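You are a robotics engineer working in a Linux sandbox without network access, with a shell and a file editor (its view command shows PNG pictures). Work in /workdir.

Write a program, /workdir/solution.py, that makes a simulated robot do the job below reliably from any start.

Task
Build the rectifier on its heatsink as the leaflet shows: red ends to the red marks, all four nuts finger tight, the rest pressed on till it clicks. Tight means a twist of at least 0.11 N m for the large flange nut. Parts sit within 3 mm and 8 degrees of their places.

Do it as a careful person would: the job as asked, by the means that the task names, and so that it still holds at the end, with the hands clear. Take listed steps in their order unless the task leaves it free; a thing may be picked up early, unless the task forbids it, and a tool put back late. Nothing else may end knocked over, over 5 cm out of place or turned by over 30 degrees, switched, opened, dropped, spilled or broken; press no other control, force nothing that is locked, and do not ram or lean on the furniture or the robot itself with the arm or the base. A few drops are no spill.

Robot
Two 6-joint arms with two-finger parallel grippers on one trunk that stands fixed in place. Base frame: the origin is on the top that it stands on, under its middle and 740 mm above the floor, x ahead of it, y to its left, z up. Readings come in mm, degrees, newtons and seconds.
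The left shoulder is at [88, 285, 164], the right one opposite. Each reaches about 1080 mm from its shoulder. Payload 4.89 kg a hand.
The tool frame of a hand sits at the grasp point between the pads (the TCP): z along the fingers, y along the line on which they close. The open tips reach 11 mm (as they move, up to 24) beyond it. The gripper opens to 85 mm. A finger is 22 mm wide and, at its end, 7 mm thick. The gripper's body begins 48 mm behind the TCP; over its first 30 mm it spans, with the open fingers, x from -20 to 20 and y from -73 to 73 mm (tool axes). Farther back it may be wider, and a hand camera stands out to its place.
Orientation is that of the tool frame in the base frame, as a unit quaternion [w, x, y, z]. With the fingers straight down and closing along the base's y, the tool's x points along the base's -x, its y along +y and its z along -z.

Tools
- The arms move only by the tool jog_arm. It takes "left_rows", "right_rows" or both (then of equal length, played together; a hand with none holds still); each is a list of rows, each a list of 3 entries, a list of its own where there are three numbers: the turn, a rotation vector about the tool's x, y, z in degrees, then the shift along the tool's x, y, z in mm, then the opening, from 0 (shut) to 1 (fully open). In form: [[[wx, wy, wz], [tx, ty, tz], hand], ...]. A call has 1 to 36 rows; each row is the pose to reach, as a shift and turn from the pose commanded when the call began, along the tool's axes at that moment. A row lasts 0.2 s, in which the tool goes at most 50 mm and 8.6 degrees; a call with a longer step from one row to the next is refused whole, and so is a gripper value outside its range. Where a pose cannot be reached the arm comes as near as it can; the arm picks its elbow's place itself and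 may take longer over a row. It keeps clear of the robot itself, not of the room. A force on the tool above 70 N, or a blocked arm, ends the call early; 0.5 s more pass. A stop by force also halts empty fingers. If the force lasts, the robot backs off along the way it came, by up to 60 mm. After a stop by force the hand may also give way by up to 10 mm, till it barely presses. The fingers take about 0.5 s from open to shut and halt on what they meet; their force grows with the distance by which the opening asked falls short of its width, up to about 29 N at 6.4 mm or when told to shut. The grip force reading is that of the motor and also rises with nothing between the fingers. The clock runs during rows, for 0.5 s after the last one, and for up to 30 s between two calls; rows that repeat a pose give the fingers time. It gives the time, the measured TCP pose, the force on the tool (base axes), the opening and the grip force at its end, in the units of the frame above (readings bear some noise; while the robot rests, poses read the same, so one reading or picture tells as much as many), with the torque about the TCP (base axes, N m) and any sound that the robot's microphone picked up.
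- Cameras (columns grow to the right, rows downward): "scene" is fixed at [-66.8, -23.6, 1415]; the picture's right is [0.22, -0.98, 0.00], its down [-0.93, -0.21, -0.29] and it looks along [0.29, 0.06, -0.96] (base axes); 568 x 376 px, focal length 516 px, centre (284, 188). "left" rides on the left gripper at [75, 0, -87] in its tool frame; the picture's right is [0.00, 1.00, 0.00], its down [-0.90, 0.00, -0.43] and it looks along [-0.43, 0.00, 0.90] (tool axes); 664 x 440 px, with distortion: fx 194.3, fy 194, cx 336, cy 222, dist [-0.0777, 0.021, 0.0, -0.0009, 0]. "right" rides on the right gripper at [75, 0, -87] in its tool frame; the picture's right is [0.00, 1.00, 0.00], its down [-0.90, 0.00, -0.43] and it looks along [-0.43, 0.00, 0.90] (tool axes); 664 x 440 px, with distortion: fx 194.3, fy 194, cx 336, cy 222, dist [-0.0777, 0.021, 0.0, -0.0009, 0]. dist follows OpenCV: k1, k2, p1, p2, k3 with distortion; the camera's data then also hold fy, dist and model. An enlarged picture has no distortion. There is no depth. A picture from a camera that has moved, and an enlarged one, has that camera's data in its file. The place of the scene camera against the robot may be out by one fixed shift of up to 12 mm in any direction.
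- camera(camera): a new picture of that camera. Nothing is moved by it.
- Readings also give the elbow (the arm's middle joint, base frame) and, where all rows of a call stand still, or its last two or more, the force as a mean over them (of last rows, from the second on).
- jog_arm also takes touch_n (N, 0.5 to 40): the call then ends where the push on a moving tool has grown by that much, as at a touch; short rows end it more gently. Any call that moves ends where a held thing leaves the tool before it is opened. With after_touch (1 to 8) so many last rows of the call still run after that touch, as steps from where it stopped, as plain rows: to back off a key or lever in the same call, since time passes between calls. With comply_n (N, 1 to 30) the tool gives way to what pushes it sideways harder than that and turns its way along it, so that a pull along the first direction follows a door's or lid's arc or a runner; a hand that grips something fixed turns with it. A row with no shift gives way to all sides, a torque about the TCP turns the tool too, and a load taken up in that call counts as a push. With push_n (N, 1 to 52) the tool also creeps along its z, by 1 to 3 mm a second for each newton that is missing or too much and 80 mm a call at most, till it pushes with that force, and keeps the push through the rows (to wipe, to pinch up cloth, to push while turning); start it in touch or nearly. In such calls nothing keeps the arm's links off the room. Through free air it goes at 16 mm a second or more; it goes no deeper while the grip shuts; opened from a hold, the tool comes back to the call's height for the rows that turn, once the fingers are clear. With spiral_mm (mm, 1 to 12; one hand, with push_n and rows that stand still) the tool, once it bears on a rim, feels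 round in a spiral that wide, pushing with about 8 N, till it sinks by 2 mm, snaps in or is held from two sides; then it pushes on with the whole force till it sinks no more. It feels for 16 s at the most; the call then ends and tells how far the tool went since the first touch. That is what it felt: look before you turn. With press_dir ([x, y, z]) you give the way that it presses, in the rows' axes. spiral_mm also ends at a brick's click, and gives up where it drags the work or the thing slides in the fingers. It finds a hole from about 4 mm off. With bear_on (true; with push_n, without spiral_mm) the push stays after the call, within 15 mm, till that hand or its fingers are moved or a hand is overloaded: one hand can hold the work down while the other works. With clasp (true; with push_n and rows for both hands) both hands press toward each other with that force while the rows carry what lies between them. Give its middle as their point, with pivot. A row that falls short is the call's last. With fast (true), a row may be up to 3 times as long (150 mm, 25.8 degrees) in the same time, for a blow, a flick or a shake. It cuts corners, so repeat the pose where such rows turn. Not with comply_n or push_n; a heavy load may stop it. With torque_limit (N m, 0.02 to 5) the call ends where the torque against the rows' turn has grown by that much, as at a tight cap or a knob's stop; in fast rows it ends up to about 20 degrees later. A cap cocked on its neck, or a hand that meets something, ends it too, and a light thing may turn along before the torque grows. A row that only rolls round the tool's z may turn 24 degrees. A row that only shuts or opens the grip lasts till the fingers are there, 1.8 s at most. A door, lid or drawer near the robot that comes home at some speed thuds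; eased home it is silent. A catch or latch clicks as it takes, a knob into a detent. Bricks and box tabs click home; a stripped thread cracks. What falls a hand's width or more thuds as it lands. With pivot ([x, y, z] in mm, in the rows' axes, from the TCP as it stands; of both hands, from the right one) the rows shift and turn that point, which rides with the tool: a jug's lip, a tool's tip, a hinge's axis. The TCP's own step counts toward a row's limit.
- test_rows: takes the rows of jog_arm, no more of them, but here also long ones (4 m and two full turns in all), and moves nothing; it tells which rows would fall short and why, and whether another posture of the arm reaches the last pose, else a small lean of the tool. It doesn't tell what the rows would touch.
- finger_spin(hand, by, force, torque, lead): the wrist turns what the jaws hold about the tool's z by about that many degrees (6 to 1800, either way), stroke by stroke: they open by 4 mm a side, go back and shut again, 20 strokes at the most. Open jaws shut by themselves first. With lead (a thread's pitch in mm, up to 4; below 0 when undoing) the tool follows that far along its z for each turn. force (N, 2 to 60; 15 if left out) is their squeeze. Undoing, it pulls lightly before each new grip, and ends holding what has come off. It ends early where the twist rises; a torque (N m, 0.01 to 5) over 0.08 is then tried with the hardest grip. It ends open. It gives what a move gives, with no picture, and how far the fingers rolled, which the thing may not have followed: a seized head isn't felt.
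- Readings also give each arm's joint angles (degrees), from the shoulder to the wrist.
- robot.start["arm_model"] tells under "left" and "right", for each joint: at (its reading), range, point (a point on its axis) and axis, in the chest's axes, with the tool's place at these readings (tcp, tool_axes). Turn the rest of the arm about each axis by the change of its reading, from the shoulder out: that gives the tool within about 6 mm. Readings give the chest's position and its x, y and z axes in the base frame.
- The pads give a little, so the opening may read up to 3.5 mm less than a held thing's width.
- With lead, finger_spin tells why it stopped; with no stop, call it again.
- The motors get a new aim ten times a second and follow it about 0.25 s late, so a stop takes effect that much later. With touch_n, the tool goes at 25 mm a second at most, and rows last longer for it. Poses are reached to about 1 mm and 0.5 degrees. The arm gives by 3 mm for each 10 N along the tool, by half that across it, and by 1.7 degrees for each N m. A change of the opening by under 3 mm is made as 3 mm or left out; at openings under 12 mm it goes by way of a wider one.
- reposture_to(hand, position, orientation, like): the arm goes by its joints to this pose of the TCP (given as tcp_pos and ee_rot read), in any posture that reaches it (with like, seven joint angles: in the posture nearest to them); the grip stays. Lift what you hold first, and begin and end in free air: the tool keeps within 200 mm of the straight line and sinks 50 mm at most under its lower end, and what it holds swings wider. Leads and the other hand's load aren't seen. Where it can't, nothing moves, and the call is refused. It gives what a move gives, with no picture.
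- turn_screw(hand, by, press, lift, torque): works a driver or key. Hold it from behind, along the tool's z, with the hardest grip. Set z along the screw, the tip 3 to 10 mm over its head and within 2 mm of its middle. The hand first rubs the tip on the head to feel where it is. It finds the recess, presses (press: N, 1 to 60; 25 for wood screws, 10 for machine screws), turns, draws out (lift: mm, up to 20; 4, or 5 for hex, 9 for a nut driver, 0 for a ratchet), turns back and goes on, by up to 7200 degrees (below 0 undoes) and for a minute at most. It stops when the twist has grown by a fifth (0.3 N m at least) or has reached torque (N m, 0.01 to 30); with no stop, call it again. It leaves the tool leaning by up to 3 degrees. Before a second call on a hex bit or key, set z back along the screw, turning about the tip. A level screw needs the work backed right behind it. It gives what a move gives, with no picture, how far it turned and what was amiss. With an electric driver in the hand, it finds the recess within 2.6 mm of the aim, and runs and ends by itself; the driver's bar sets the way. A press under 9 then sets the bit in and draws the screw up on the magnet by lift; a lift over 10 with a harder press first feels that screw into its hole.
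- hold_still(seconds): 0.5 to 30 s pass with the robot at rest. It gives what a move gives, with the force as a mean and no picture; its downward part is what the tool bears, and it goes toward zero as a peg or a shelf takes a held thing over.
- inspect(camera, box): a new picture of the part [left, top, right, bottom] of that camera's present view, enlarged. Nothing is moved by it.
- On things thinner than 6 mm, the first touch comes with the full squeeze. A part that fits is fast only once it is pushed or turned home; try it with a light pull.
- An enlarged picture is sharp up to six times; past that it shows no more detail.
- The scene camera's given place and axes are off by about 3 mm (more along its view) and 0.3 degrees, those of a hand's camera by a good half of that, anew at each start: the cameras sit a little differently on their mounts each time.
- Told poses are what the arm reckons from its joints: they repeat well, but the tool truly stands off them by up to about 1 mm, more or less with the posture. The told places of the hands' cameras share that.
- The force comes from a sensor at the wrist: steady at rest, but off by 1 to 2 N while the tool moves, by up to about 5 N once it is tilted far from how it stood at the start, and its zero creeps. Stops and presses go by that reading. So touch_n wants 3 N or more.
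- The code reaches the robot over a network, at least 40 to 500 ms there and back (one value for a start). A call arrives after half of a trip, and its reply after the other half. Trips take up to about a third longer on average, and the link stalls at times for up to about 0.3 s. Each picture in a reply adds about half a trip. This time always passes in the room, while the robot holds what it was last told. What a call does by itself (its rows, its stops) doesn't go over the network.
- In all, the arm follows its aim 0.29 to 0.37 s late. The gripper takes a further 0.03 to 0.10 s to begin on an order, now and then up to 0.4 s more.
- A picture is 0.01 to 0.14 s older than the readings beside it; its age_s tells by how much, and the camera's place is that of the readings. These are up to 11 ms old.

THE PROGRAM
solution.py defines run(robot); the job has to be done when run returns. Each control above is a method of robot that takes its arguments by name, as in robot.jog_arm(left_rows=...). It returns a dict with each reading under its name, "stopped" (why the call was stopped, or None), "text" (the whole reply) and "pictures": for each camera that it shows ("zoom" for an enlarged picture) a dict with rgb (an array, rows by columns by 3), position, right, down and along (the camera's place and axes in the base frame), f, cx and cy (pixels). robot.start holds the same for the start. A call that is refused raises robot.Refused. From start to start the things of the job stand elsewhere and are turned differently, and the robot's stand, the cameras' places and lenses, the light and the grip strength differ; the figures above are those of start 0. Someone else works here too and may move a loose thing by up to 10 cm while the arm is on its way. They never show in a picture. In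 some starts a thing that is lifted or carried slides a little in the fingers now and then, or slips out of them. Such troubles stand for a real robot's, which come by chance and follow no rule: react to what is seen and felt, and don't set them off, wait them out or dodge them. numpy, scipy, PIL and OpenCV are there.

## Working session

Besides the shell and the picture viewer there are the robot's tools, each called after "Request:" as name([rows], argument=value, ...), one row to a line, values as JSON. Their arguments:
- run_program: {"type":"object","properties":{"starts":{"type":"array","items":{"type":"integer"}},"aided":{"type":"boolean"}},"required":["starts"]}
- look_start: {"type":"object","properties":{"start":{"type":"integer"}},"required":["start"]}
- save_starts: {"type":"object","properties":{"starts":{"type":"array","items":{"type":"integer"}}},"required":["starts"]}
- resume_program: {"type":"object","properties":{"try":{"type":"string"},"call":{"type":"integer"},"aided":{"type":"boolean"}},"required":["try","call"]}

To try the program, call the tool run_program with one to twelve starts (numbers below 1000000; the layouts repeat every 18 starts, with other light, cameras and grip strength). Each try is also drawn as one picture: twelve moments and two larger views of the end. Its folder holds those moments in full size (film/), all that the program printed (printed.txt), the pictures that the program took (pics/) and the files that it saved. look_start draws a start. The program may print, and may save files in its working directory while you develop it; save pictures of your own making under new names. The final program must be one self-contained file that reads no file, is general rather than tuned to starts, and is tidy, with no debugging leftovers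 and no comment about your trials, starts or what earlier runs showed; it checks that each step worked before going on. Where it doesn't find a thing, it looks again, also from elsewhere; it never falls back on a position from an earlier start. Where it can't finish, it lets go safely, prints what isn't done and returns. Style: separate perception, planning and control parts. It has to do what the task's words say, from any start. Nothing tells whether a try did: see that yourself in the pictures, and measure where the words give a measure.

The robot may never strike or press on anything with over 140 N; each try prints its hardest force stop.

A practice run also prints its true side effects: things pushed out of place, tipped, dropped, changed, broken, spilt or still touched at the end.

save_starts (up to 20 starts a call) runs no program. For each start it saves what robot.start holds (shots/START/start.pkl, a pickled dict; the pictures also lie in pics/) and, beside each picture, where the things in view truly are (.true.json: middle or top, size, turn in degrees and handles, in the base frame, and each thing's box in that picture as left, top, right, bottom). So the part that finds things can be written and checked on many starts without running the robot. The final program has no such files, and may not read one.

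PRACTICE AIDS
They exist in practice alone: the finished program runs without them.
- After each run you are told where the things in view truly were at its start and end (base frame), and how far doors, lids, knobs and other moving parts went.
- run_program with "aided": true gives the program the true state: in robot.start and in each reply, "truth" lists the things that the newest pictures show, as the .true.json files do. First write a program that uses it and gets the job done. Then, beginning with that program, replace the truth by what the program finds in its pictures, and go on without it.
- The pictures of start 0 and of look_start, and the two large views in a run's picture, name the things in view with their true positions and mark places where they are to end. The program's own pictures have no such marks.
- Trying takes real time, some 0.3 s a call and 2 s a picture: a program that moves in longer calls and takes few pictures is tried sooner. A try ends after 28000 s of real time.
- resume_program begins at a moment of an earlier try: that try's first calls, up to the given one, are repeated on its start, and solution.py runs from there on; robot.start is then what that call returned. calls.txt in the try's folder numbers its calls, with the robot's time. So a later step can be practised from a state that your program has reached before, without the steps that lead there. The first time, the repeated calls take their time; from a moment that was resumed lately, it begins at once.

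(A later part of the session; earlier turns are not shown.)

```bash
cd /workdir && cat src/34_moves.py src/36_lookout.py src/40_control.py
```

```text
GREATEST_LEAN = 52.0
LEAST_ROOM, LEAST_GAP = 6.0, 2.0
SPIN_ROLLS = (0, 50, 100, 150)


class Hold:
    """A way to hold a part: the tool's pose in the part's frame."""

    def __init__(self, kind, grip, tool, cost=0.0):
        self.kind, self.grip, self.tool, self.cost = kind, grip, tool, cost
        self.load = load_spheres(kind.shape, inverse(tool))
        self.tips = apply(tool, [(x, y * (grip.width / 2 + 12), tip_reach(grip.width) - back)
                                 for x, back in PAD_CORNERS for y in (-1, 1)])

    def clears_level(self, where):
        """Whether the finger tips stay above the level that the part rests on."""
        return apply(where, self.tips)[:, 2].min() > apply(where, self.kind.shape.hull)[:, 2].min() + 1.8


PAD_CORNERS = ((-11, 3.4), (-8.4, 0), (8.4, 0), (11, 3.4))


def grip_rotation(grip, sign, slant):
    """The tool's orientation in a part's frame, slanted about the closing line from -z."""
    closing = sign * grip.axis
    return np.array([np.cross(closing, -Z), closing, -Z]).T @ turn(Y * slant)


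@functools.lru_cache(maxsize=None)
def holds(kind, grip, sign, slant):
    """The holds of one orientation in which the pads cover enough and nothing else touches."""
    rotation, found = grip_rotation(grip, sign, slant), []
    across, _, along = ((grip.patch - grip.middle) @ rotation).T
    hand = hand_shape(math.ceil(grip.width + 1))
    for shift in (0, -4, 4, -8, 8):
        for depth in along.max() + 0.05 - np.arange(0, 16, 1.5):
            cover = np.mean((np.abs(across - shift) < 10.5) & (along < depth))
            tool = pose(grip.middle + rotation @ (shift, 0, depth - tip_reach(grip.width)), rotation)
            if cover > 0.28 and shape_gap(hand, tool, kind.shape, np.eye(4), 1.0) > 0:
                found.append(Hold(kind, grip, tool, 3 * (1 - cover) + abs(shift) / 8))
    return sorted(found, key=lambda hold: hold.cost)


class Move:
    """One arm takes a thing in a hold and brings it to a goal, while the other is parked."""

    def __init__(self, side, parking, hold, opening, goal, cost, final):
        self.side, self.parking, self.hold, self.opening = side, parking, hold, opening
        self.goal, self.cost, self.final = goal, cost, final


class Planner:
    """Chooses arms, holds and spots. `active` is the side that is out, `posture` its posture."""

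    def __init__(self, bench, linkages, active, posture):
        self.bench, self.linkages, self.active, self.posture = bench, linkages, active, posture
        self.room = known_room(bench)
        self.parked = {(side, k): np.vstack(linkages[other_side(side)].spheres(parking))
                       for side in linkages for k, parking in enumerate(PARKING)}

    def direct(self, thing, step):
        """The move that takes a thing straight to its place, or None."""
        return self._best_move(thing, self._places(step), step)

    def relay(self, thing, step):
        """A move that sets a thing down, upright if it can, where it is easier to take."""
        move, lie = None, angle_between(thing.pose[2, :3], Z)
        for up in sorted(thing.kind.ups, key=lambda up: -up[2]):
            if move is None and angle_between(up, Z) < lie + 30:
                move = self._best_move(thing, self._spots(thing, up), None, step if up is Z else None)
        return move

    def clear_away(self, thing):
        """A neighbour of a thing that can't be taken, and a move that takes it out of the way."""
        neighbours = [(shape_gap(thing.kind.shape, thing.pose, kind.shape, other.pose, 60), other)
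                      for kind in KINDS if kind.grips for other in self.bench.known(kind) if other is not thing]
        for distance, other in sorted(neighbours, key=lambda pair: pair[0]):
            move = distance < 60 and self._best_move(other, self._spots(other, Z), None)
            if move:
                return other, move
        return None, None

    def unload(self, side, parking, hold, where):
        """A pose on the bench at which a part that is held at a pose can be let go, or None."""
        ups = sorted(hold.kind.ups, key=lambda up: -up @ where[2, :3])
        goals = self._spots(Thing(hold.kind, where), ups[0], 0)
        obstacles = self.bench.obstacles()
        goals.sort(key=lambda goal: goal[0] + gap(goal[1], where)[1] / 40)
        return next((goal for _, goal in goals
                     if self._station(side, parking, hold, goal, obstacles)[0] < math.inf), None)

    def press_pose(self, side, parking, step, opening):
        """The best pose in which the finger tips bear on a fitted part, or None."""
        grip = Grip(X, opening, (0, 0, 0), 0, 0)
        options = []
        for yaw in range(0, 360, 180 if step.kind is SENSOR else 90):
            tool = pose((0, 0, step.press + tip_reach(opening)), pointing_down(yaw + 90))
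            cost, _ = self._station(side, parking, Hold(step.kind, grip, tool), self.bench.place(step),
                                    self.bench.obstacles(), (0,))
            options.append((cost, yaw, self.bench.place(step) @ tool))
        cost, _, tool = min(options)
        return tool if cost < math.inf else None

    def _places(self, step):
        """The poses that the part may have in its place."""
        period = 30 if step.kind.round else step.kind.period
        return [(0.0, self.bench.place(step) @ pose(rotation=turn(Z * yaw))) for yaw in range(0, 360, period)]

    def _spots(self, thing, up, least_way=60):
        """Free poses on the bench, each with a cost: best in the middle and not far away."""
        bench, shape, spots = self.bench, thing.kind.shape, []
        cells = bench.cells[(bench.looks > 0) & (bench.odds == 1)]
        way = np.linalg.norm(cells[:, :2] - thing.middle[:2], axis=1)
        costs = np.linalg.norm((cells[:, :2] - (350, 0)) / (60, 150), axis=1) + way / 200
        taken = np.vstack([apply(where, other.points)[::5, :2] for other, where in bench.obstacles(thing)])
        for k in np.argsort(costs):
            if (way[k] >= least_way and all(np.linalg.norm(cells[k] - spot) > 60 for _, spot in spots)
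                    and np.linalg.norm(taken - cells[k, :2], axis=1).min() > shape.radius * 0.8 + 30
                    and not self._under_leaflet(cells[k])):
                spots.append((costs[k], cells[k]))
            if len(spots) == 6:
                break
        return [(cost, resting(thing.kind, up, yaw, spot)) for cost, spot in spots for yaw in range(0, 360, 45)]

    def _under_leaflet(self, point):
        return self.room.clearance(np.r_[point + 30 * Z, 0][None]) < 30

    def _best_move(self, thing, goals, step, next_step=None):
        """The cheapest move of a thing to one of the goals (cost, pose). With a step, the goals
        are its places; with a next step, that has to be possible from the goal."""
        obstacles, best = self.bench.obstacles(thing), None
        take = functools.lru_cache(maxsize=None)(
            lambda side, parking, hold: self._station(side, parking, hold, thing.pose, obstacles))
        follows = functools.lru_cache(maxsize=None)(
            lambda number: self._follows(thing, goals[number][1], next_step))
        options = self._options(thing, goals, step)
        for parking in range(len(PARKING)):
            for least, side, orientation, number in options:
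                if best and least > best.cost - 0.2 or not best and follows.cache_info().misses > 5:
                    break
                goal = goals[number][1]
                for hold in self._usable(holds(*orientation), thing.pose, goal, step):
                    cost, opening = take(side, parking, hold)
                    cost += least + hold.cost
                    if cost < (best.cost if best else math.inf):
                        cost += self._station(side, parking, hold, goal, obstacles, (10, 6), step)[0]
                    if cost < (best.cost if best else math.inf) and (not next_step or follows(number)):
                        best = Move(side, parking, hold, opening, goal, cost, step is not None)
            if best:
                break
        return best

    def _follows(self, thing, where, step):
        there, thing.pose = thing.pose, where
        move = self._best_move(thing, self._places(step), step)
        thing.pose = there
        return move is not None

    @staticmethod
    def _usable(candidates, start, goal, step):
        """The best hold of each sideways shift that keeps the tips off what the part rests on."""
        best = {}
        for hold in candidates:
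            shift = round((hold.tool[:3, 3] - hold.grip.middle) @ hold.tool[:3, 0])
            if shift not in best and hold.clears_level(start) and hold.clears_level(goal):
                best[shift] = hold
        return [hold for shift, hold in best.items() if not (shift and step and step.kind.round)]

    def _options(self, thing, goals, step):
        """(least cost, side, orientation of the hold, number of the goal), cheapest first."""
        kind, options = thing.kind, []
        for (rank, grip), sign in itertools.product(enumerate(kind.grips), (1, -1)):
            for slant in (0,) if step else range(-180, 180, 15):
                rotation = grip_rotation(grip, sign, slant)
                orientation = (kind, grip, sign, slant)
                starts = self._rough_costs(thing.pose, grip, rotation, True)
                for number, (cost, goal) in enumerate(goals if starts else ()):
                    ends = self._rough_costs(goal, grip, rotation, False)
                    options += [(cost + starts[side] + ends[side] + (0 if kind.round else rank),
                                 side, orientation, number) for side in starts if side in ends]
        return sorted(options, key=lambda option: option[0])

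    def _rough_costs(self, where, grip, rotation, first):
        """For the arms that can reach a grip: the cost of leaning, of rolling and of getting there."""
        rotation = where[:3, :3] @ rotation
        lean = math.degrees(math.acos(min(1.0, -rotation[2, 2])))
        if lean > GREATEST_LEAN or abs(rotation[2, 1]) > 0.55:
            return {}
        tool = pose(apply(where, grip.middle) - 18 * rotation[:, 2], rotation)
        costs = {}
        for side, linkage in self.linkages.items():
            posture = linkage.posture(tool)
            if linkage.allows(posture):
                costs[side] = lean / 8 + (posture[5] / 130) ** 2
                if first:
                    costs[side] += abs(posture[5] - self.posture[5]) / 150 if side == self.active else 2.0
                    costs[side] += 3 * max(0.0, -rotation[2, 0])
        return costs

    def _station(self, side, parking, hold, where, obstacles, plays=(16, 11, 7), step=None):
        """The cost of taking or leaving a part at a pose (inf where that can't be done), and the
        opening to do it with: the part's width and the greatest play that there is room for."""
        tool, linkage = where @ hold.tool, self.linkages[side]
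        empty = Space(linkage, self.room, self.parked[side, parking])
        loaded = Space(linkage, self.room, self.parked[side, parking], hold.load)
        posture = linkage.posture(tool)
        room = empty.clearance(posture, False)
        if room > LEAST_ROOM:
            room = min(room, empty.clearance(linkage.posture(empty.hover(tool, -tool[:3, 2], 60)), False),
                       loaded.clearance(linkage.posture(loaded.hover(tool, Z, 40)), False))
        if room <= LEAST_ROOM:
            return math.inf, None
        cost = 6 * ramp(room, 30, LEAST_ROOM) ** 2
        if step and step.fastening == "screw":
            sweep = min(empty.clearance(np.r_[posture[:5], roll * linkage.mirror[1]], False) for roll in SPIN_ROLLS)
            cost += 12 * ramp(sweep, 20, -10)
        options = [(math.inf, None)]
        for rank, play in enumerate(plays):
            opening = min(FULL_OPENING, round(hold.grip.width + play))
            hand = hand_shape(opening)
            nearest = min(apply(tool, hand.hull)[:, 2].min() + 6,
                          *(shape_gap(hand, tool, shape, there, 7.0) for shape, there in obstacles))
            if nearest > LEAST_GAP:
                options.append((cost + 0.7 * rank + 4 * ramp(nearest, 6, LEAST_GAP) * (not step), opening))
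            if nearest > (LEAST_GAP if step else 6):
                break
        return min(options)


def other_side(side):
    return "left" if side == "right" else "right"


LOOKOUT_HEIGHT = 390.0
TILE = 280.0


def in_sight(view, spheres, covers, points):
    """Which points on the bench show from above in a hand camera's whole picture."""
    lengths = np.linalg.norm(points - view.eye, axis=1)
    seen = view.contains(view.project(points), 12) & (view.eye[2] - points[:, 2] > 0.68 * lengths)
    centres, radii = spheres[:, :3] - view.eye, spheres[:, 3:] + 12
    below = centres[:, 2] < -60
    along = centres[below] @ unit(points[seen] - view.eye).T
    seen[seen] = ((centres[below] ** 2).sum(1)[:, None] - along ** 2 > radii[below] ** 2).all(0)
    for shape, where in covers:
        back = inverse(where)
        seen[seen] = ~shape.hides(apply(back, points[seen]), apply(back, view.eye))
    return seen


def best_lookout(planner, lenses, used):
    """The side and tool pose from which most is seen of what is still wanted.
    `lenses` gives for a side the function that predicts its picture."""
    bench, options = planner.bench, []
    wanted = bench.wanted()
    chosen = wanted > 0.01 * wanted.max()
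    covers = [(HEATSINK_BODY, bench.heatsink)] + ([] if bench.leaflet is None else [(LEAFLET, bench.leaflet)])
    for side, x, y, yaw in itertools.product(lenses, (-150, -40, 70), range(-360, 481, 120), (0, 90, -90, 180)):
        tool = pose((*(bench.heatsink[:2, 3] + (x, y)), LOOKOUT_HEIGHT), pointing_down(yaw))
        linkage = planner.linkages[side]
        space, posture = Space(linkage, planner.room, planner.parked[side, 0]), linkage.posture(tool)
        if space.clearance(posture) < TRAVEL_MARGIN or any(max(gap(tool, old)) < 20 for old in used):
            continue
        seen = in_sight(lenses[side](tool), np.vstack([space.robot, *linkage.spheres(posture)[:3]]),
                        [(fingers_shape(round(FULL_OPENING)), tool), *covers], bench.cells[chosen])
        worth = (1.0 if side == planner.active else 0.8) * (1 - abs(yaw) / 1200)
        options.append((worth * wanted[chosen][seen].sum(), side, tool))
    return max(options, key=lambda option: option[0])[1:]


def tiles_over(points, weights):
    """The corners of the squares that take in most of the weighted points."""
    order = np.argsort(-weights)
    chosen = points[order[:np.searchsorted(np.cumsum(weights[order]), 0.95 * weights.sum()) + 1], :2]
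    low, high = chosen.min(0) - 40, chosen.max(0) + 40
    counts = np.ceil((high - low) / TILE).astype(int)
    size = (high - low) / counts
    return low, high, [np.c_[oblong(*size, *(low + size * np.add(index, 0.5))), np.zeros(4)]
                       for index in np.ndindex(*counts)]


# ======================================================================================
# Control: moving the arms and taking pictures
# ======================================================================================

POSE_SCATTER = np.diag(np.square([0.4] * 3 + [0.2] * 3))


class Setback(Exception):
    """A step did not work out; the job may try it again in another way."""


class Arm:
    """One arm with its gripper and camera. The rows of a call count from the commanded pose,
    which is not told, so `aim` estimates it from the rows given and the poses measured."""

    def __init__(self, robot, side):
        self.robot, self.side = robot, side
        self.linkage = Linkage(robot.start["arm_model"][side], np.array(robot.start["chest position"]))
        self.clicks = 0
        self.read(robot.start)
        self.hand = min(1.0, self.width / FULL_OPENING)
        self.forget_aim()
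        self.lens = View(robot.start["pictures"][side])
        self.lens_on_tool = inverse(self.tool) @ self.lens.told
        self.mount, self.calibrated = np.eye(4), False
        self.hold = None

    def read(self, reply):
        self.reply = reply
        w, x, y, z = reply[self.side + "_ee_rot"]
        self.tool = pose(reply[self.side + "_tcp_pos"], Rotation.from_quat([x, y, z, w]).as_matrix())
        self.width = max(0.0, reply[self.side + "_grip_width"])
        self.force = np.array(reply[self.side + "_wrist_force"], float)
        self.clicks += bool(re.search(r"heard:.*(snap|click)", reply["text"]))
        return reply

    def call(self, name, **arguments):
        try:
            return getattr(self.robot, name)(**arguments)
        except self.robot.Refused as refusal:
            self.forget_aim()
            raise Setback(f"{name} was refused: {refusal}") from refusal

    @property
    def holding(self):
        """Whether the shut fingers stand as far apart as the part that they should hold is wide."""
        width = self.hold.grip.width if self.hold else math.inf
        return self.hand == 0 and max(width - 4.5, 0.4 * width) < self.width < width + 3.5

    @property
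    def posture(self):
        return self.linkage.posture(self.tool)

    def forget_aim(self):
        self.aim, self.doubt = self.tool.copy(), POSE_SCATTER.copy()

    def _learn_aim(self, target):
        carry = np.eye(6)
        carry[:3, 3:] = np.radians(np.cross(np.eye(3), target[:3, 3] - self.aim[:3, 3]).T)
        doubt = carry @ self.doubt @ carry.T + 0.01 * POSE_SCATTER
        miss = np.r_[self.tool[:3, 3] - target[:3, 3], turn_vector(self.tool[:3, :3] @ target[:3, :3].T)]
        if np.linalg.norm(self.force) > 4.0:
            self.aim, self.doubt = target, doubt
        elif miss @ np.linalg.solve(doubt + POSE_SCATTER, miss) > 40:
            self.forget_aim()
        else:
            gain = doubt @ np.linalg.inv(doubt + POSE_SCATTER)
            self.aim, self.doubt = nudged(target, gain @ miss, target[:3, 3]), doubt - gain @ doubt

    def jog(self, poses, **options):
        """One call through the poses. Tells whether it ran to its end."""
        steps = [inverse(self.aim) @ target for target in poses]
        rows = [[turn_vector(step).tolist(), step[:3, 3].tolist(), self.hand] for step in steps]
        reply = self.read(self.call("jog_arm", **{self.side + "_rows": rows}, **options))
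        if reply["stopped"] or "push_n" in options or "comply_n" in options:
            self.forget_aim()
        else:
            self._learn_aim(poses[-1])
        return not reply["stopped"]

    def follow(self, poses, **options):
        """Goes through the poses in as many calls as it takes. Tells whether all ran."""
        poses = list(poses)
        while poses:
            count = 1
            while count < min(36, len(poses)) and gap(self.aim, poses[count])[1] < 150:
                count += 1
            if not self.jog(poses[:count], **options):
                return False
            if count < len(poses) and gap(self.tool, poses[count])[0] > 48:
                return False
            poses = poses[count:]
        return True

    def slide(self, target, step=30.0, **options):
        """Goes straight to a pose."""
        distance, angle = gap(self.aim, target)
        count = max(1, math.ceil(max(distance / step, angle / 7.5)))
        swing = turn_vector(self.aim[:3, :3].T @ target[:3, :3])
        return self.follow([pose(self.aim[:3, 3] + share * (target[:3, 3] - self.aim[:3, 3]),
                                 self.aim[:3, :3] @ turn(share * swing))
                            for share in np.arange(1, count + 1) / count], **options)

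    def move(self, target, step=30.0):
        """Goes straight to a pose through what should be free air."""
        self._check(self.slide(target, step), target)

    def travel(self, poses):
        self._check(self.follow(poses), poses[-1])

    def _check(self, ran, target):
        if self.hold and not self.holding:
            raise Setback("the part has left the fingers")
        if not ran:
            raise Setback(f"the {self.side} arm was stopped: {self.reply['stopped']}")
        if max(gap(self.tool, target)) > 5:
            raise Setback(f"the {self.side} arm fell short of its pose")

    def feel(self, target, force=4.0, step=3.0):
        """Goes gently toward a pose. Tells whether it touched something on the way."""
        touched = not self.slide(target, step, touch_n=force)
        if self.hold and not self.holding:
            raise Setback("the part has left the fingers")
        return touched

    def press(self, force, rows=4, **options):
        """Pushes along the fingers where the tool stands."""
        self.jog([self.aim] * rows, push_n=force, **options)

    def spin(self, angle, torque):
        """Turns a nut with the fingers. Gives how far they rolled and whether the twist rose."""
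        reply = self.read(self.call("finger_spin", hand=self.side, by=angle, force=15, torque=torque,
                                    lead=math.copysign(PITCH, angle)))
        self.forget_aim()
        self.hand = min(1.0, self.width / FULL_OPENING)
        rolled = re.search(r"fingers rolled: (-?[\d.]+)", reply["text"])
        return abs(float(rolled.group(1))) if rolled else 0.0, "twist" in (reply["stopped"] or "")

    def set_opening(self, width):
        """The opening for the rows to come."""
        self.hand = float(np.clip(width / FULL_OPENING, 0, 1))

    def open_to(self, width):
        self.set_opening(width)
        self.jog([self.aim])

    def calibrate(self):
        """Finds how the camera sits on the hand, from the pads at several openings."""
        hand, fits = self.hand, []
        for width in (44, 32, 20):
            self.open_to(width)
            self.read(self.call("hold_still", seconds=0.5))
            fits.append(fit_mount(self.look_at(apply(self.tool, pads_shape(self.width).hull))))
        mounts = [mount for mount, share in fits if share > 0.65]
        if len(mounts) > 1:
            mount = np.mean(mounts, 0)
            self.mount, self.calibrated = pose(mount[:3], turn(mount[3:])), True
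        self.open_to(hand * FULL_OPENING)

    def predicted_view(self, tool):
        """The hand's whole picture as it would be with the tool at a pose."""
        view = copy.copy(self.lens)
        view.told, view.mount = tool @ self.lens_on_tool, self.mount
        return view

    def _view(self, picture):
        view = View(picture, self.mount, opening=self.width)
        view.tool = pose(self.tool[:3, 3], view.told[:3, :3] @ self.lens_on_tool[:3, :3].T)
        return view

    def look(self, box=None):
        """A picture of the whole view, or an enlarged one of a box in it."""
        if box is None:
            return self._view(self.call("camera", camera=self.side)["pictures"][self.side])
        return self._view(self.call("inspect", camera=self.side, box=box)["pictures"]["zoom"])

    def look_at(self, points, margin=8.0):
        """An enlarged picture that just takes in the points, with a margin in mm."""
        whole = self.predicted_view(self.tool)
        pixels, size = whole.project(points), np.array([whole.width, whole.height], float)
        low, high = np.clip(pixels.min(0), 0, size), np.clip(pixels.max(0), 0, size)
        extent = high - low + 2 * margin * whole.scale(np.mean(points, 0))
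        half = size / 2 * np.clip((extent / size).max(), 1 / 6, 1)
        middle = np.clip((low + high) / 2, half, size - half)
        return self.look([int(round(v)) for v in (*(middle - half), *(middle + half))])
```

```bash
cd /workdir && cat src/42_crew.py src/50_job.py
```

```text
class Crew:
    """Both arms: one is out at a time, while the other is parked."""

    def __init__(self, robot):
        self.arms = {side: Arm(robot, side) for side in ("left", "right")}
        self.linkages = {side: arm.linkage for side, arm in self.arms.items()}
        self.arm, self.parking, self.room = self.arms["right"], 0, unknown_room()

    def space(self, arm=None):
        arm = arm or self.arm
        other = self.arms[other_side(arm.side)]
        return Space(arm.linkage, self.room, np.vstack(other.linkage.spheres(other.posture)),
                     arm.hold.load if arm.hold else None)

    def spheres(self):
        """The robot as it stands, but for the hand that is out."""
        return np.vstack([self.space().robot, *self.arm.linkage.spheres(self.arm.posture)[:3]])

    def _reach(self, arm, posture):
        """Takes an arm to a posture. Tells whether there was a way."""
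        if posture is not None and np.abs(arm.posture - posture).max() < 2:
            return True
        path = None if posture is None else self.space(arm).path(arm.linkage.posture(arm.aim), posture)
        if path is not None:
            arm.travel([arm.linkage.tool(step) for step in path])
        return path is not None

    def go(self, tool):
        """Takes the arm that is out to a pose in free air."""
        if not self._reach(self.arm, self.arm.linkage.posture(tool)):
            raise Setback(f"the {self.arm.side} arm has no free way")
        if not self.arm.calibrated and not self.arm.hold:
            self.arm.calibrate()

    def go_before(self, tool):
        """Brings the empty hand to where it goes in along its fingers."""
        self.go(self.space().hover(tool, -tool[:3, 2], 60))

    def go_over(self, tool):
        """Brings the loaded hand to where it goes straight down."""
        self.go(self.space().hover(tool, Z, 40))

    def back_out(self, least=0):
        """Takes the hand out of the work: straight up with a load, else back along its fingers."""
        arm = self.arm
        goal = self.space().hover(arm.aim, Z if arm.hold else -arm.aim[:3, 2], least)
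        if gap(goal, arm.aim)[0] > 1:
            arm.move(goal)

    def use(self, side, parking=0):
        """Parks the other arm, so that this one can go out."""
        arm, other = self.arms[side], self.arms[other_side(side)]
        if not (self._reach(other, PARKING[parking])
                or self._reach(arm, PARKING[0]) and self._reach(other, PARKING[parking])):
            raise Setback(f"the {other.side} arm has no way to park")
        self.arm, self.parking = arm, parking

    def raise_hands(self):
        for arm in self.arms.values():
            if arm.tool[2, 3] < LOOKOUT_HEIGHT:
                arm.slide(shifted(arm.aim, Z * (LOOKOUT_HEIGHT - arm.tool[2, 3])), 40)

    def park(self):
        self._reach(self.arm, PARKING[0])


# ======================================================================================
# The job
# ======================================================================================

FIRST_LOOKS = (("right", -40), ("left", 240), ("right", -180), ("left", 80))
ATTEMPTS, LOOKS = 14, 9
PUSH, FIRM_PUSH, TIGHT = 28.0, 40.0, 0.18


class Job:
    """Fits the parts step by step, and checks each before it goes on."""

    def __init__(self, robot):
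        self.crew, self.bench, self.lookouts = Crew(robot), None, []

    @property
    def arm(self):
        return self.crew.arm

    def planner(self):
        self.crew.room = known_room(self.bench)
        return Planner(self.bench, self.crew.linkages, self.arm.side, self.arm.posture)

    def run(self):
        try:
            self.persist("the heatsink", self.find_heatsink)
            self.persist("the survey", self.survey)
            for step in STEPS[self.bench.done:]:
                self.persist(step.name, functools.partial(self.attempt, step))
                self.bench.done += 1
                print(f"{step.name}: done")
        except Setback as setback:
            undone = STEPS[self.bench.done if self.bench else 0:]
            print(f"Giving up ({setback}). Not done: {', '.join(step.name for step in undone)}.")
        self.withdraw()

    def persist(self, name, action):
        """Repeats an action till it tells that it is done."""
        for _ in range(ATTEMPTS):
            try:
                self.recover()
                if action():
                    return
            except Setback as setback:
                print(f"{name}: {setback}")
        raise Setback(f"{name} did not work out")

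    def recover(self):
        """Leaves the hand empty and in free air."""
        arm = self.arm
        if arm.hold and arm.holding:
            self.crew.back_out()
            goal = self.planner().unload(arm.side, self.crew.parking, arm.hold, arm.tool @ inverse(arm.hold.tool))
            if goal is None:
                raise Setback("there is no spot to put the part down")
            self.set_down(goal)
        elif arm.hold:
            self.lost(arm.hold.kind, apply(arm.tool @ inverse(arm.hold.tool), arm.hold.kind.shape.middle))
            arm.hold = None
        if self.bench:
            if arm.hand == 0 and arm.width > 1:
                arm.open_to(arm.width + 8)
            self.crew.back_out()

    def lost(self, kind, spot):
        self.bench.tumbled.add(kind)
        self.bench.suspect(spot, 150)

    def withdraw(self):
        for action in (self.recover, self.recover, self.crew.park):
            try:
                action()
            except Setback as setback:
                print(f"While withdrawing: {setback}")

    # ---- Looking round

    def plan_view(self, low, high, tiles):
        views = [self.arm.look(), *(self.arm.look_at(tile, 6) for tile in tiles)]
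        return PlanView(views, low, high, 0.7)

    def find_heatsink(self):
        self.crew.raise_hands()
        for side, y in FIRST_LOOKS:
            self.crew.use(side)
            self.arm.set_opening(FULL_OPENING)
            self.crew.go(pose((275, y, LOOKOUT_HEIGHT), pointing_down(0)))
            plan = self.plan_view(*tiles_over(np.array([(100, y - 340, 0), (500, y + 420, 0)], float), np.ones(2)))
            fit = Finder(plan, self.crew.spheres()).heatsink()
            if fit:
                self.bench = Bench(fit.pose)
                self.take_in(plan)
                return True
        raise Setback("it is not in sight")

    def take_in(self, plan, tumbled=()):
        """Enters what a plan view shows."""
        bench, spheres = self.bench, self.crew.spheres()
        finder = Finder(plan, spheres, bench.fixtures()[:1 + bench.done])
        bench.leaflet_finder.add(finder)
        bench.leaflet = bench.leaflet_finder.best()
        if bench.leaflet is not None:
            finder.block_out(LEAFLET, bench.leaflet, 3.0)
        finder.keep_to(bench.outline)
        for thing in finder.parts([kind for kind in KINDS if bench.left(kind)], tumbled):
            bench.add(thing)
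        seen = in_sight(plan, spheres, hand_cover(plan) + bench.fixtures()[:1], bench.cells)
        bench.looks[seen & finder.shows(bench.cells)] += 1

    def look_round(self, tumbled=()):
        """One more look from where most is seen of what is still wanted."""
        lenses = {side: arm.predicted_view for side, arm in self.crew.arms.items()}
        side, tool = best_lookout(self.planner(), lenses, self.lookouts[-8:])
        self.lookouts.append(tool)
        self.crew.use(side)
        self.arm.set_opening(FULL_OPENING)
        self.crew.go(tool)
        seen = in_sight(self.arm.predicted_view(tool), self.crew.spheres(), [], self.bench.cells)
        self.take_in(self.plan_view(*tiles_over(self.bench.cells[seen], self.bench.wanted()[seen])), tumbled)

    def survey(self):
        """Looks round till all is found, or nearly all of the bench has been seen."""
        bench = self.bench
        for _ in range(LOOKS):
            complete = bench.leaflet is not None and all(len(bench.known(kind)) == kind.count for kind in KINDS)
            if complete or len(self.lookouts) >= 4:
                break
            self.look_round()
        return True

    def find(self, kind):
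        """The loose parts of a kind, looked for if none is known well."""
        bench = self.bench
        for look in range(LOOKS):
            known = bench.known(kind)
            if known and known[0].quality > 0.62 - 0.06 * look:
                return [thing for thing in known if thing.quality > known[0].quality - 0.2]
            self.look_round([kind] if kind in bench.tumbled or look > 1 else [])
        raise Setback(f"no {kind.name} is in sight")

    # ---- Taking and setting down

    def attempt(self, step):
        """Takes a part and fits it, or brings it nearer to that. Tells whether it is fitted."""
        thing, move = self.choose(self.find(step.kind), step)
        self.approach(thing, move)
        thing = self.look_closely(thing)
        if thing.kind is step.kind:
            thing, move = self.choose([thing], step)
            self.approach(thing, move)
        self.take(thing, move)
        if move.final:
            self.install(step, inverse(self.bench.place(step)) @ move.goal)
        else:
            self.set_down(move.goal)
        return move.final

    def choose(self, things, step):
        planner = self.planner()
        for plan in (planner.direct, planner.relay):
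            moves = [(thing, move) for thing in things if (move := plan(thing, step))]
            if moves:
                return min(moves, key=lambda pair: pair[1].cost)
        neighbour, move = planner.clear_away(things[0])
        if move is None:
            self.refute(things[0])
            raise Setback(f"no way to take the {step.kind.name}")
        return neighbour, move

    def refute(self, thing):
        self.bench.remove(thing)
        self.bench.refuted.append((thing.kind, thing.middle))
        self.bench.suspect(thing.middle, 130)

    def approach(self, thing, move):
        self.crew.use(move.side, move.parking)
        self.arm.set_opening(move.opening)
        self.crew.go_before(thing.pose @ move.hold.tool)

    def look_closely(self, thing):
        bench = self.bench
        tumbled = [thing.kind] if thing.kind in bench.tumbled or thing.pose[2, 2] < 0.9 else []
        seen = examine(self.arm.look_at(thing.hull, 25), thing, self.crew.spheres(), bench.fixtures(), tumbled)
        if seen is None:
            self.refute(thing)
            raise Setback(f"the {thing.kind.name} is not where it was seen")
        thing.pose, thing.quality = seen.pose, max(seen.quality, 0.8)
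        return thing

    def take(self, thing, move):
        arm, hold = self.arm, move.hold
        tool = thing.pose @ hold.tool
        over = tip_reach(move.opening) - apply(inverse(hold.tool), hold.grip.patch)[:, 2].min() + 16
        arm.move(tool @ pose(-Z * over))
        fit = fit_lying(arm.look_at(thing.hull, 6), thing)
        if fit.share < 0.45:
            self.bench.suspect(thing.middle, 130)
            raise Setback(f"the {thing.kind.name} has moved")
        thing.pose = fit.pose
        tool = thing.pose @ hold.tool
        arm.move(tool @ pose(-Z * (over - 4)))
        if arm.feel(tool, 7.0, 5.0) and gap(arm.tool, tool)[0] > 2.5:
            self.bench.suspect(thing.middle, 130)
            raise Setback(f"the fingers met something beside the {thing.kind.name}")
        arm.open_to(0)
        slip = inverse(tool) @ arm.tool
        arm.hold = Hold(thing.kind, hold.grip, hold.tool @ pose(slip[:3, 3] * (1, 0, 1)))
        if not arm.holding:
            arm.hold = None
            arm.open_to(move.opening)
            raise Setback(f"the fingers did not close on the {thing.kind.name}")
        self.bench.remove(thing)
        self.crew.back_out(40)
        self.check_hold(self.look_at_load())

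    def look_at_load(self, also=np.zeros((0, 3)), margin=6):
        arm = self.arm
        hull = apply(arm.tool @ inverse(arm.hold.tool), arm.hold.kind.shape.hull)
        return arm.look_at(np.vstack([hull, also]), margin)

    def check_hold(self, view):
        """Measures how the part sits in the fingers."""
        arm, hold = self.arm, self.arm.hold
        fit = fit_held(view, hold.kind, inverse(hold.tool))
        if fit.share < 0.3:
            raise Setback(f"the {hold.kind.name} is not seen in the fingers as it should be")
        arm.hold = Hold(hold.kind, hold.grip, inverse(fit.pose) @ view.tool)

    def set_down(self, goal):
        arm, kind = self.arm, self.arm.hold.kind
        self.crew.go_over(goal @ arm.hold.tool)
        tool = goal @ arm.hold.tool
        arm.move(shifted(tool, Z * 34))
        arm.feel(shifted(tool, -Z * 6), step=5.0)
        if arm.tool[2, 3] > tool[2, 3] + 12:
            self.bench.suspect(goal[:3, 3], 100)
            raise Setback("the spot for the part is not free")
        self.let_go()
        self.bench.loose.append(Thing(kind, goal, 0.95))
        self.crew.back_out(60)

    def let_go(self):
        arm = self.arm
        width, arm.hold = arm.hold.grip.width, None
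        arm.open_to(width + 10)

    # ---- Fitting

    def install(self, step, variant):
        """Puts the held part in its place; `variant` is its turn there, where that is free."""
        arm, bench = self.arm, self.bench

        def aim(height):
            return shifted(bench.place(step) @ variant @ arm.hold.tool, Z * height)

        self.crew.go_over(aim(0))
        self.locate_work(arm.look_at(apply(bench.heatsink, HEATSINK.hull)), 4.0)
        self.check_hold(self.look_at_load())
        self.check_upright(step)
        arm.move(aim(step.entry + 6))
        for _ in range(3):
            view = self.look_at_load(apply(bench.place(step), step.kind.shape.hull), 20)
            self.check_hold(view)
            self.locate_work(view, 1.5)
            self.check_upright(step)
            miss = gap(arm.tool, aim(step.entry + 6))
            arm.move(aim(step.entry + 6))
            if miss[0] < 1.5 and miss[1] < 1:
                break
        {"click": self.click_home, "lay": self.lay_on, "screw": self.screw_on}[step.fastening](step, aim)

    def locate_work(self, view, distance):
        arm, bench = self.arm, self.bench
        covers = [(shape, where) for shape, where in bench.fitted() if shape is NUT.shape]
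        if arm.hold:
            covers.append((arm.hold.kind.shape, view.tool @ inverse(arm.hold.tool)))
        fit = fit_work(view, bench.done, bench.heatsink, covers, distance)
        if fit.share > 0.35:
            bench.heatsink = fit.pose
        return fit.share > 0.35

    def check_upright(self, step):
        """A part that has slid far in the fingers has to be taken anew."""
        hold = self.arm.hold
        tip = apply(hold.tool, Z * tip_reach(hold.grip.width)) - hold.grip.middle
        if (angle_between(hold.tool[:3, 2], -Z) > (4 if step.kind is NUT else 10) or tip[2] > 0
                or step.kind is NUT and np.linalg.norm(tip[:2]) > 1.8):
            raise Setback(f"the {step.kind.name} has slid in the fingers")

    def click_home(self, step, aim):
        arm = self.arm
        clicks = arm.clicks
        arm.move(aim(step.entry + 3))
        arm.press(PUSH, 3, spiral_mm=3)
        if not arm.holding:
            raise Setback("the part has left the fingers")
        height = arm.tool[2, 3] - aim(0)[2, 3]
        if arm.clicks == clicks and height > min(step.entry - 2, 5):
            raise Setback("it does not go in")
        self.let_go()
        self.crew.back_out(60)
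        if arm.clicks == clicks:
            self.check_placed(step, 4.0)
            self.press_home(step)
            self.check_placed(step, 3.0)

    def press_home(self, step):
        """Presses on the part with the finger tips, astride the tab where that comes through."""
        arm, opening = self.arm, 8 if step.kind is SENSOR else 0
        tool = self.planner().press_pose(arm.side, self.crew.parking, step, opening)
        if tool is None:
            raise Setback("there is no room to press it home")
        arm.set_opening(opening)
        self.crew.go_before(tool)
        arm.move(shifted(tool, Z * 7))
        arm.press(FIRM_PUSH, 10)
        self.crew.back_out(60)

    def check_placed(self, step, tolerance):
        """Looks whether a part that has been let go sits in its place."""
        arm, bench = self.arm, self.bench
        view = arm.look_at(apply(bench.place(step), step.kind.shape.hull), 20)
        self.locate_work(view, 2.0)
        place = bench.place(step)
        fit = fit_placed(view, step.kind, place, bench.fitted())
        miss = np.linalg.norm(apply(fit.pose, step.kind.shape.middle) - apply(place, step.kind.shape.middle))
        if fit.share < 0.35 or miss > tolerance or angle_between(fit.pose[:3, 2], Z) > 4:
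            if fit.share > 0.35:
                bench.loose.append(Thing(step.kind, fit.pose, 0.9))
            self.lost(step.kind, place[:3, 3])
            raise Setback("it does not sit in its place")

    def lay_on(self, step, aim):
        arm = self.arm
        arm.feel(aim(-3), step=2.0)
        if arm.tool[2, 3] - aim(0)[2, 3] > 3.5:
            raise Setback("it does not go over the studs")
        self.let_go()
        self.crew.back_out(60)
        self.check_placed(step, 2.5)

    def screw_on(self, step, aim):
        arm = self.arm
        if not arm.feel(aim(step.entry - 4), step=1.5):
            raise Setback("it did not meet the stud")
        arm.press(4.0)
        needed, rolled, tight = 360 * step.entry / PITCH, 0.0, False
        arm.hold = None
        while not tight and rolled < needed + 900:
            angle, tight = arm.spin(min(1800, needed + 950 - rolled), TIGHT)
            rolled += max(angle, 100)
        self.crew.back_out(60)
        self.check_placed(step, 3.0)
        if not tight or rolled < needed - 700:
            raise Setback("it did not come tight")


def run(robot):
    Job(robot).run()
```

Request:
run_program(starts=[1,2,10,3])

```text
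start 1: the program ran to its end; ended at 1093 s after 314 calls; force stops 0; side effects: none; picture: runs/018_start1/film.png
truly, at the start (base frame, mm): red sleeved link middle [450.0, 380.0, 21.0], turned -165.0 degrees; black sleeved link middle [460.0, 41.0, 21.0], turned -52.0 degrees; diode module middle [164.0, -39.0, 18.0], turned 166.0 degrees; large flange nut middle [316.0, -302.0, 6.0], turned 135.0 degrees; large flange nut middle [383.0, -271.0, 6.0], turned 64.0 degrees; diode module middle [273.0, 334.0, 18.0], turned -24.0 degrees; large flange nut middle [308.0, 171.0, 6.0], turned 85.0 degrees; large flange nut middle [476.0, -224.0, 6.0], turned 20.0 degrees; terminal boot middle [357.0, -179.0, 14.0], turned -108.0 degrees; current sensor middle [159.0, -273.0, 9.0], turned -101.0 degrees; thermal switch middle [264.0, -257.0, 10.0], turned -146.0 degrees; snubber capacitor middle [217.0, -295.0, 13.0], turned -173.0 degrees; leaflet middle [629.0, 3.0, 133.0], turned -90.0 degrees; link rest middle [410.0, 260.0, 7.0], turned -90.0 degrees; finned heatsink middle [315.0, 25.0, 33.0], turned -90.0 degrees
truly, at the end (base frame, mm): red sleeved link middle [295.0, 7.0, 93.0], turned -90.0 degrees; black sleeved link middle [334.0, 43.0, 93.0], turned 90.0 degrees; diode module middle [315.0, 61.0, 64.0], turned -90.0 degrees; large flange nut middle [295.0, 61.0, 81.0], turned -26.0 degrees; large flange nut middle [335.0, 61.0, 81.0], turned -116.0 degrees; diode module middle [315.0, -11.0, 64.0], turned -90.0 degrees; large flange nut middle [335.0, -11.0, 81.0], turned -57.0 degrees; large flange nut middle [295.0, -11.0, 81.0], turned -175.0 degrees; terminal boot middle [295.0, -60.0, 104.0], turned -90.0 degrees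; current sensor middle [334.0, 110.0, 99.0], turned -90.0 degrees; thermal switch middle [350.0, -53.0, 56.0], turned -57.0 degrees; snubber capacitor middle [279.0, 103.0, 59.0], turned 90.0 degrees
[218] red link: the part has left the fingers

start 2: the program ran to its end; ended at 1186 s after 393 calls; force stops 0; side effects: none; picture: runs/018_start2/film.png
truly, at the start (base frame, mm): red sleeved link middle [226.0, 363.0, 21.0], turned -14.0 degrees; black sleeved link middle [489.0, 233.0, 21.0], turned -98.0 degrees; diode module middle [125.0, 74.0, 18.0], turned 143.0 degrees; large flange nut middle [214.0, -190.0, 6.0], turned 172.0 degrees; large flange nut middle [316.0, 195.0, 6.0], turned 67.0 degrees; diode module middle [280.0, 285.0, 18.0], turned -90.0 degrees; large flange nut middle [142.0, -171.0, 6.0], turned -22.0 degrees; large flange nut middle [265.0, -117.0, 6.0], turned 43.0 degrees; terminal boot middle [421.0, -164.0, 14.0], turned 169.0 degrees; current sensor middle [153.0, -276.0, 9.0], turned 46.0 degrees; thermal switch middle [492.0, -69.0, 10.0], turned 3.0 degrees; snubber capacitor middle [466.0, -16.0, 13.0], turned -128.0 degrees; leaflet middle [629.0, 25.0, 133.0], turned -90.0 degrees; link rest middle [410.0, 260.0, 7.0], turned -90.0 degrees; vent grille middle [415.0, -600.0, 8.0], turned -87.0 degrees; finned heatsink middle [315.0, 25.0, 33.0], turned -90.0 degrees
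truly, at the end (base frame, mm): red sleeved link middle [295.0, 7.0, 93.0], turned -90.0 degrees; black sleeved link middle [335.0, 43.0, 93.0], turned 90.0 degrees; diode module middle [315.0, 61.0, 64.0], turned -90.0 degrees; large flange nut middle [295.0, -11.0, 81.0], turned -25.0 degrees; large flange nut middle [335.0, 61.0, 81.0], turned 178.0 degrees; diode module middle [315.0, -11.0, 64.0], turned -90.0 degrees; large flange nut middle [335.0, -11.0, 81.0], turned -152.0 degrees; terminal boot middle [296.0, -59.0, 104.0], turned 90.0 degrees; current sensor middle [334.0, 110.0, 99.0], turned 90.0 degrees; thermal switch middle [350.0, -53.0, 56.0], turned 63.0 degrees; snubber capacitor middle [279.0, 103.0, 59.0], turned 90.0 degrees

start 10: the program ran to its end; ended at 1020 s after 308 calls; force stops 0; side effects: none; picture: runs/018_start10/film.png
truly, at the start (base frame, mm): red sleeved link middle [178.0, 293.0, 21.0], turned 0.0 degrees; black sleeved link middle [421.0, 340.0, 21.0], turned 167.0 degrees; diode module middle [414.0, 164.0, 18.0], turned -88.0 degrees; large flange nut middle [312.0, -156.0, 6.0], turned -114.0 degrees; large flange nut middle [172.0, -118.0, 6.0], turned 30.0 degrees; diode module middle [390.0, 432.0, 18.0], turned -88.0 degrees; large flange nut middle [449.0, -107.0, 6.0], turned 113.0 degrees; large flange nut middle [491.0, -331.0, 6.0], turned -115.0 degrees; terminal boot middle [217.0, -244.0, 14.0], turned -100.0 degrees; current sensor middle [332.0, -286.0, 9.0], turned 151.0 degrees; thermal switch middle [402.0, -152.0, 10.0], turned -97.0 degrees; snubber capacitor middle [454.0, -231.0, 13.0], turned 106.0 degrees; leaflet middle [613.0, 32.0, 133.0], turned -92.0 degrees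; vent grille middle [415.0, -600.0, 8.0], turned -87.0 degrees; amp meter middle [330.0, -550.0, 12.0], turned -96.0 degrees; link rest middle [331.0, 333.0, 7.0], turned -98.0 degrees
truly, at the end (base frame, mm): red sleeved link middle [295.0, 7.0, 93.0], turned -90.0 degrees; black sleeved link middle [335.0, 44.0, 93.0], turned 90.0 degrees; diode module middle [315.0, -10.0, 64.0], turned -89.0 degrees; large flange nut middle [335.0, -10.0, 81.0], turned 6.0 degrees; large flange nut middle [335.0, 62.0, 81.0], turned -174.0 degrees; diode module middle [315.0, 62.0, 64.0], turned -90.0 degrees; large flange nut middle [295.0, -11.0, 81.0], turned -85.0 degrees; large flange nut middle [295.0, 62.0, 81.0], turned 95.0 degrees; terminal boot middle [295.0, -59.0, 104.0], turned -90.0 degrees; current sensor middle [335.0, 110.0, 99.0], turned -89.0 degrees; thermal switch middle [350.0, -52.0, 56.0], turned -37.0 degrees; snubber capacitor middle [279.0, 104.0, 59.0], turned 90.0 degrees
[936] terminal boot: the terminal boot has slid in the fingers

start 3: the program ran to its end; ended at 940 s after 293 calls; force stops 0; side effects: none; picture: runs/018_start3/film.png
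truly, at the start (base frame, mm): red sleeved link middle [155.0, 137.0, 21.0], turned -1.0 degrees; black sleeved link middle [449.0, 289.0, 21.0], turned -167.0 degrees; diode module middle [113.0, 36.0, 18.0], turned 6.0 degrees; large flange nut middle [288.0, -310.0, 6.0], turned -113.0 degrees; large flange nut middle [497.0, -157.0, 6.0], turned -21.0 degrees; diode module middle [111.0, 236.0, 18.0], turned -175.0 degrees; large flange nut middle [359.0, -245.0, 6.0], turned 110.0 degrees; large flange nut middle [477.0, -80.0, 6.0], turned 178.0 degrees; terminal boot middle [390.0, -291.0, 14.0], turned -167.0 degrees; current sensor middle [435.0, -127.0, 9.0], turned 74.0 degrees; thermal switch middle [431.0, -185.0, 10.0], turned -158.0 degrees; snubber capacitor middle [197.0, -105.0, 13.0], turned -57.0 degrees; leaflet middle [629.0, -75.0, 133.0], turned -90.0 degrees; link rest middle [410.0, 160.0, 7.0], turned -90.0 degrees; vent grille middle [415.0, -700.0, 8.0], turned -87.0 degrees; amp meter middle [330.0, -650.0, 12.0], turned -96.0 degrees
truly, at the end (base frame, mm): red sleeved link middle [295.0, -94.0, 93.0], turned -90.0 degrees; black sleeved link middle [335.0, -57.0, 93.0], turned 90.0 degrees; diode module middle [315.0, -39.0, 64.0], turned -90.0 degrees; large flange nut middle [295.0, -39.0, 81.0], turned 97.0 degrees; large flange nut middle [295.0, -112.0, 81.0], turned 155.0 degrees; diode module middle [315.0, -111.0, 64.0], turned -90.0 degrees; large flange nut middle [335.0, -111.0, 81.0], turned -82.0 degrees; large flange nut middle [335.0, -39.0, 81.0], turned 6.0 degrees; terminal boot middle [295.0, -160.0, 104.0], turned -89.0 degrees; current sensor middle [335.0, 10.0, 99.0], turned 90.0 degrees; thermal switch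 middle [350.0, -153.0, 56.0], turned -129.0 degrees; snubber capacitor middle [279.0, 3.0, 59.0], turned 90.0 degrees
```

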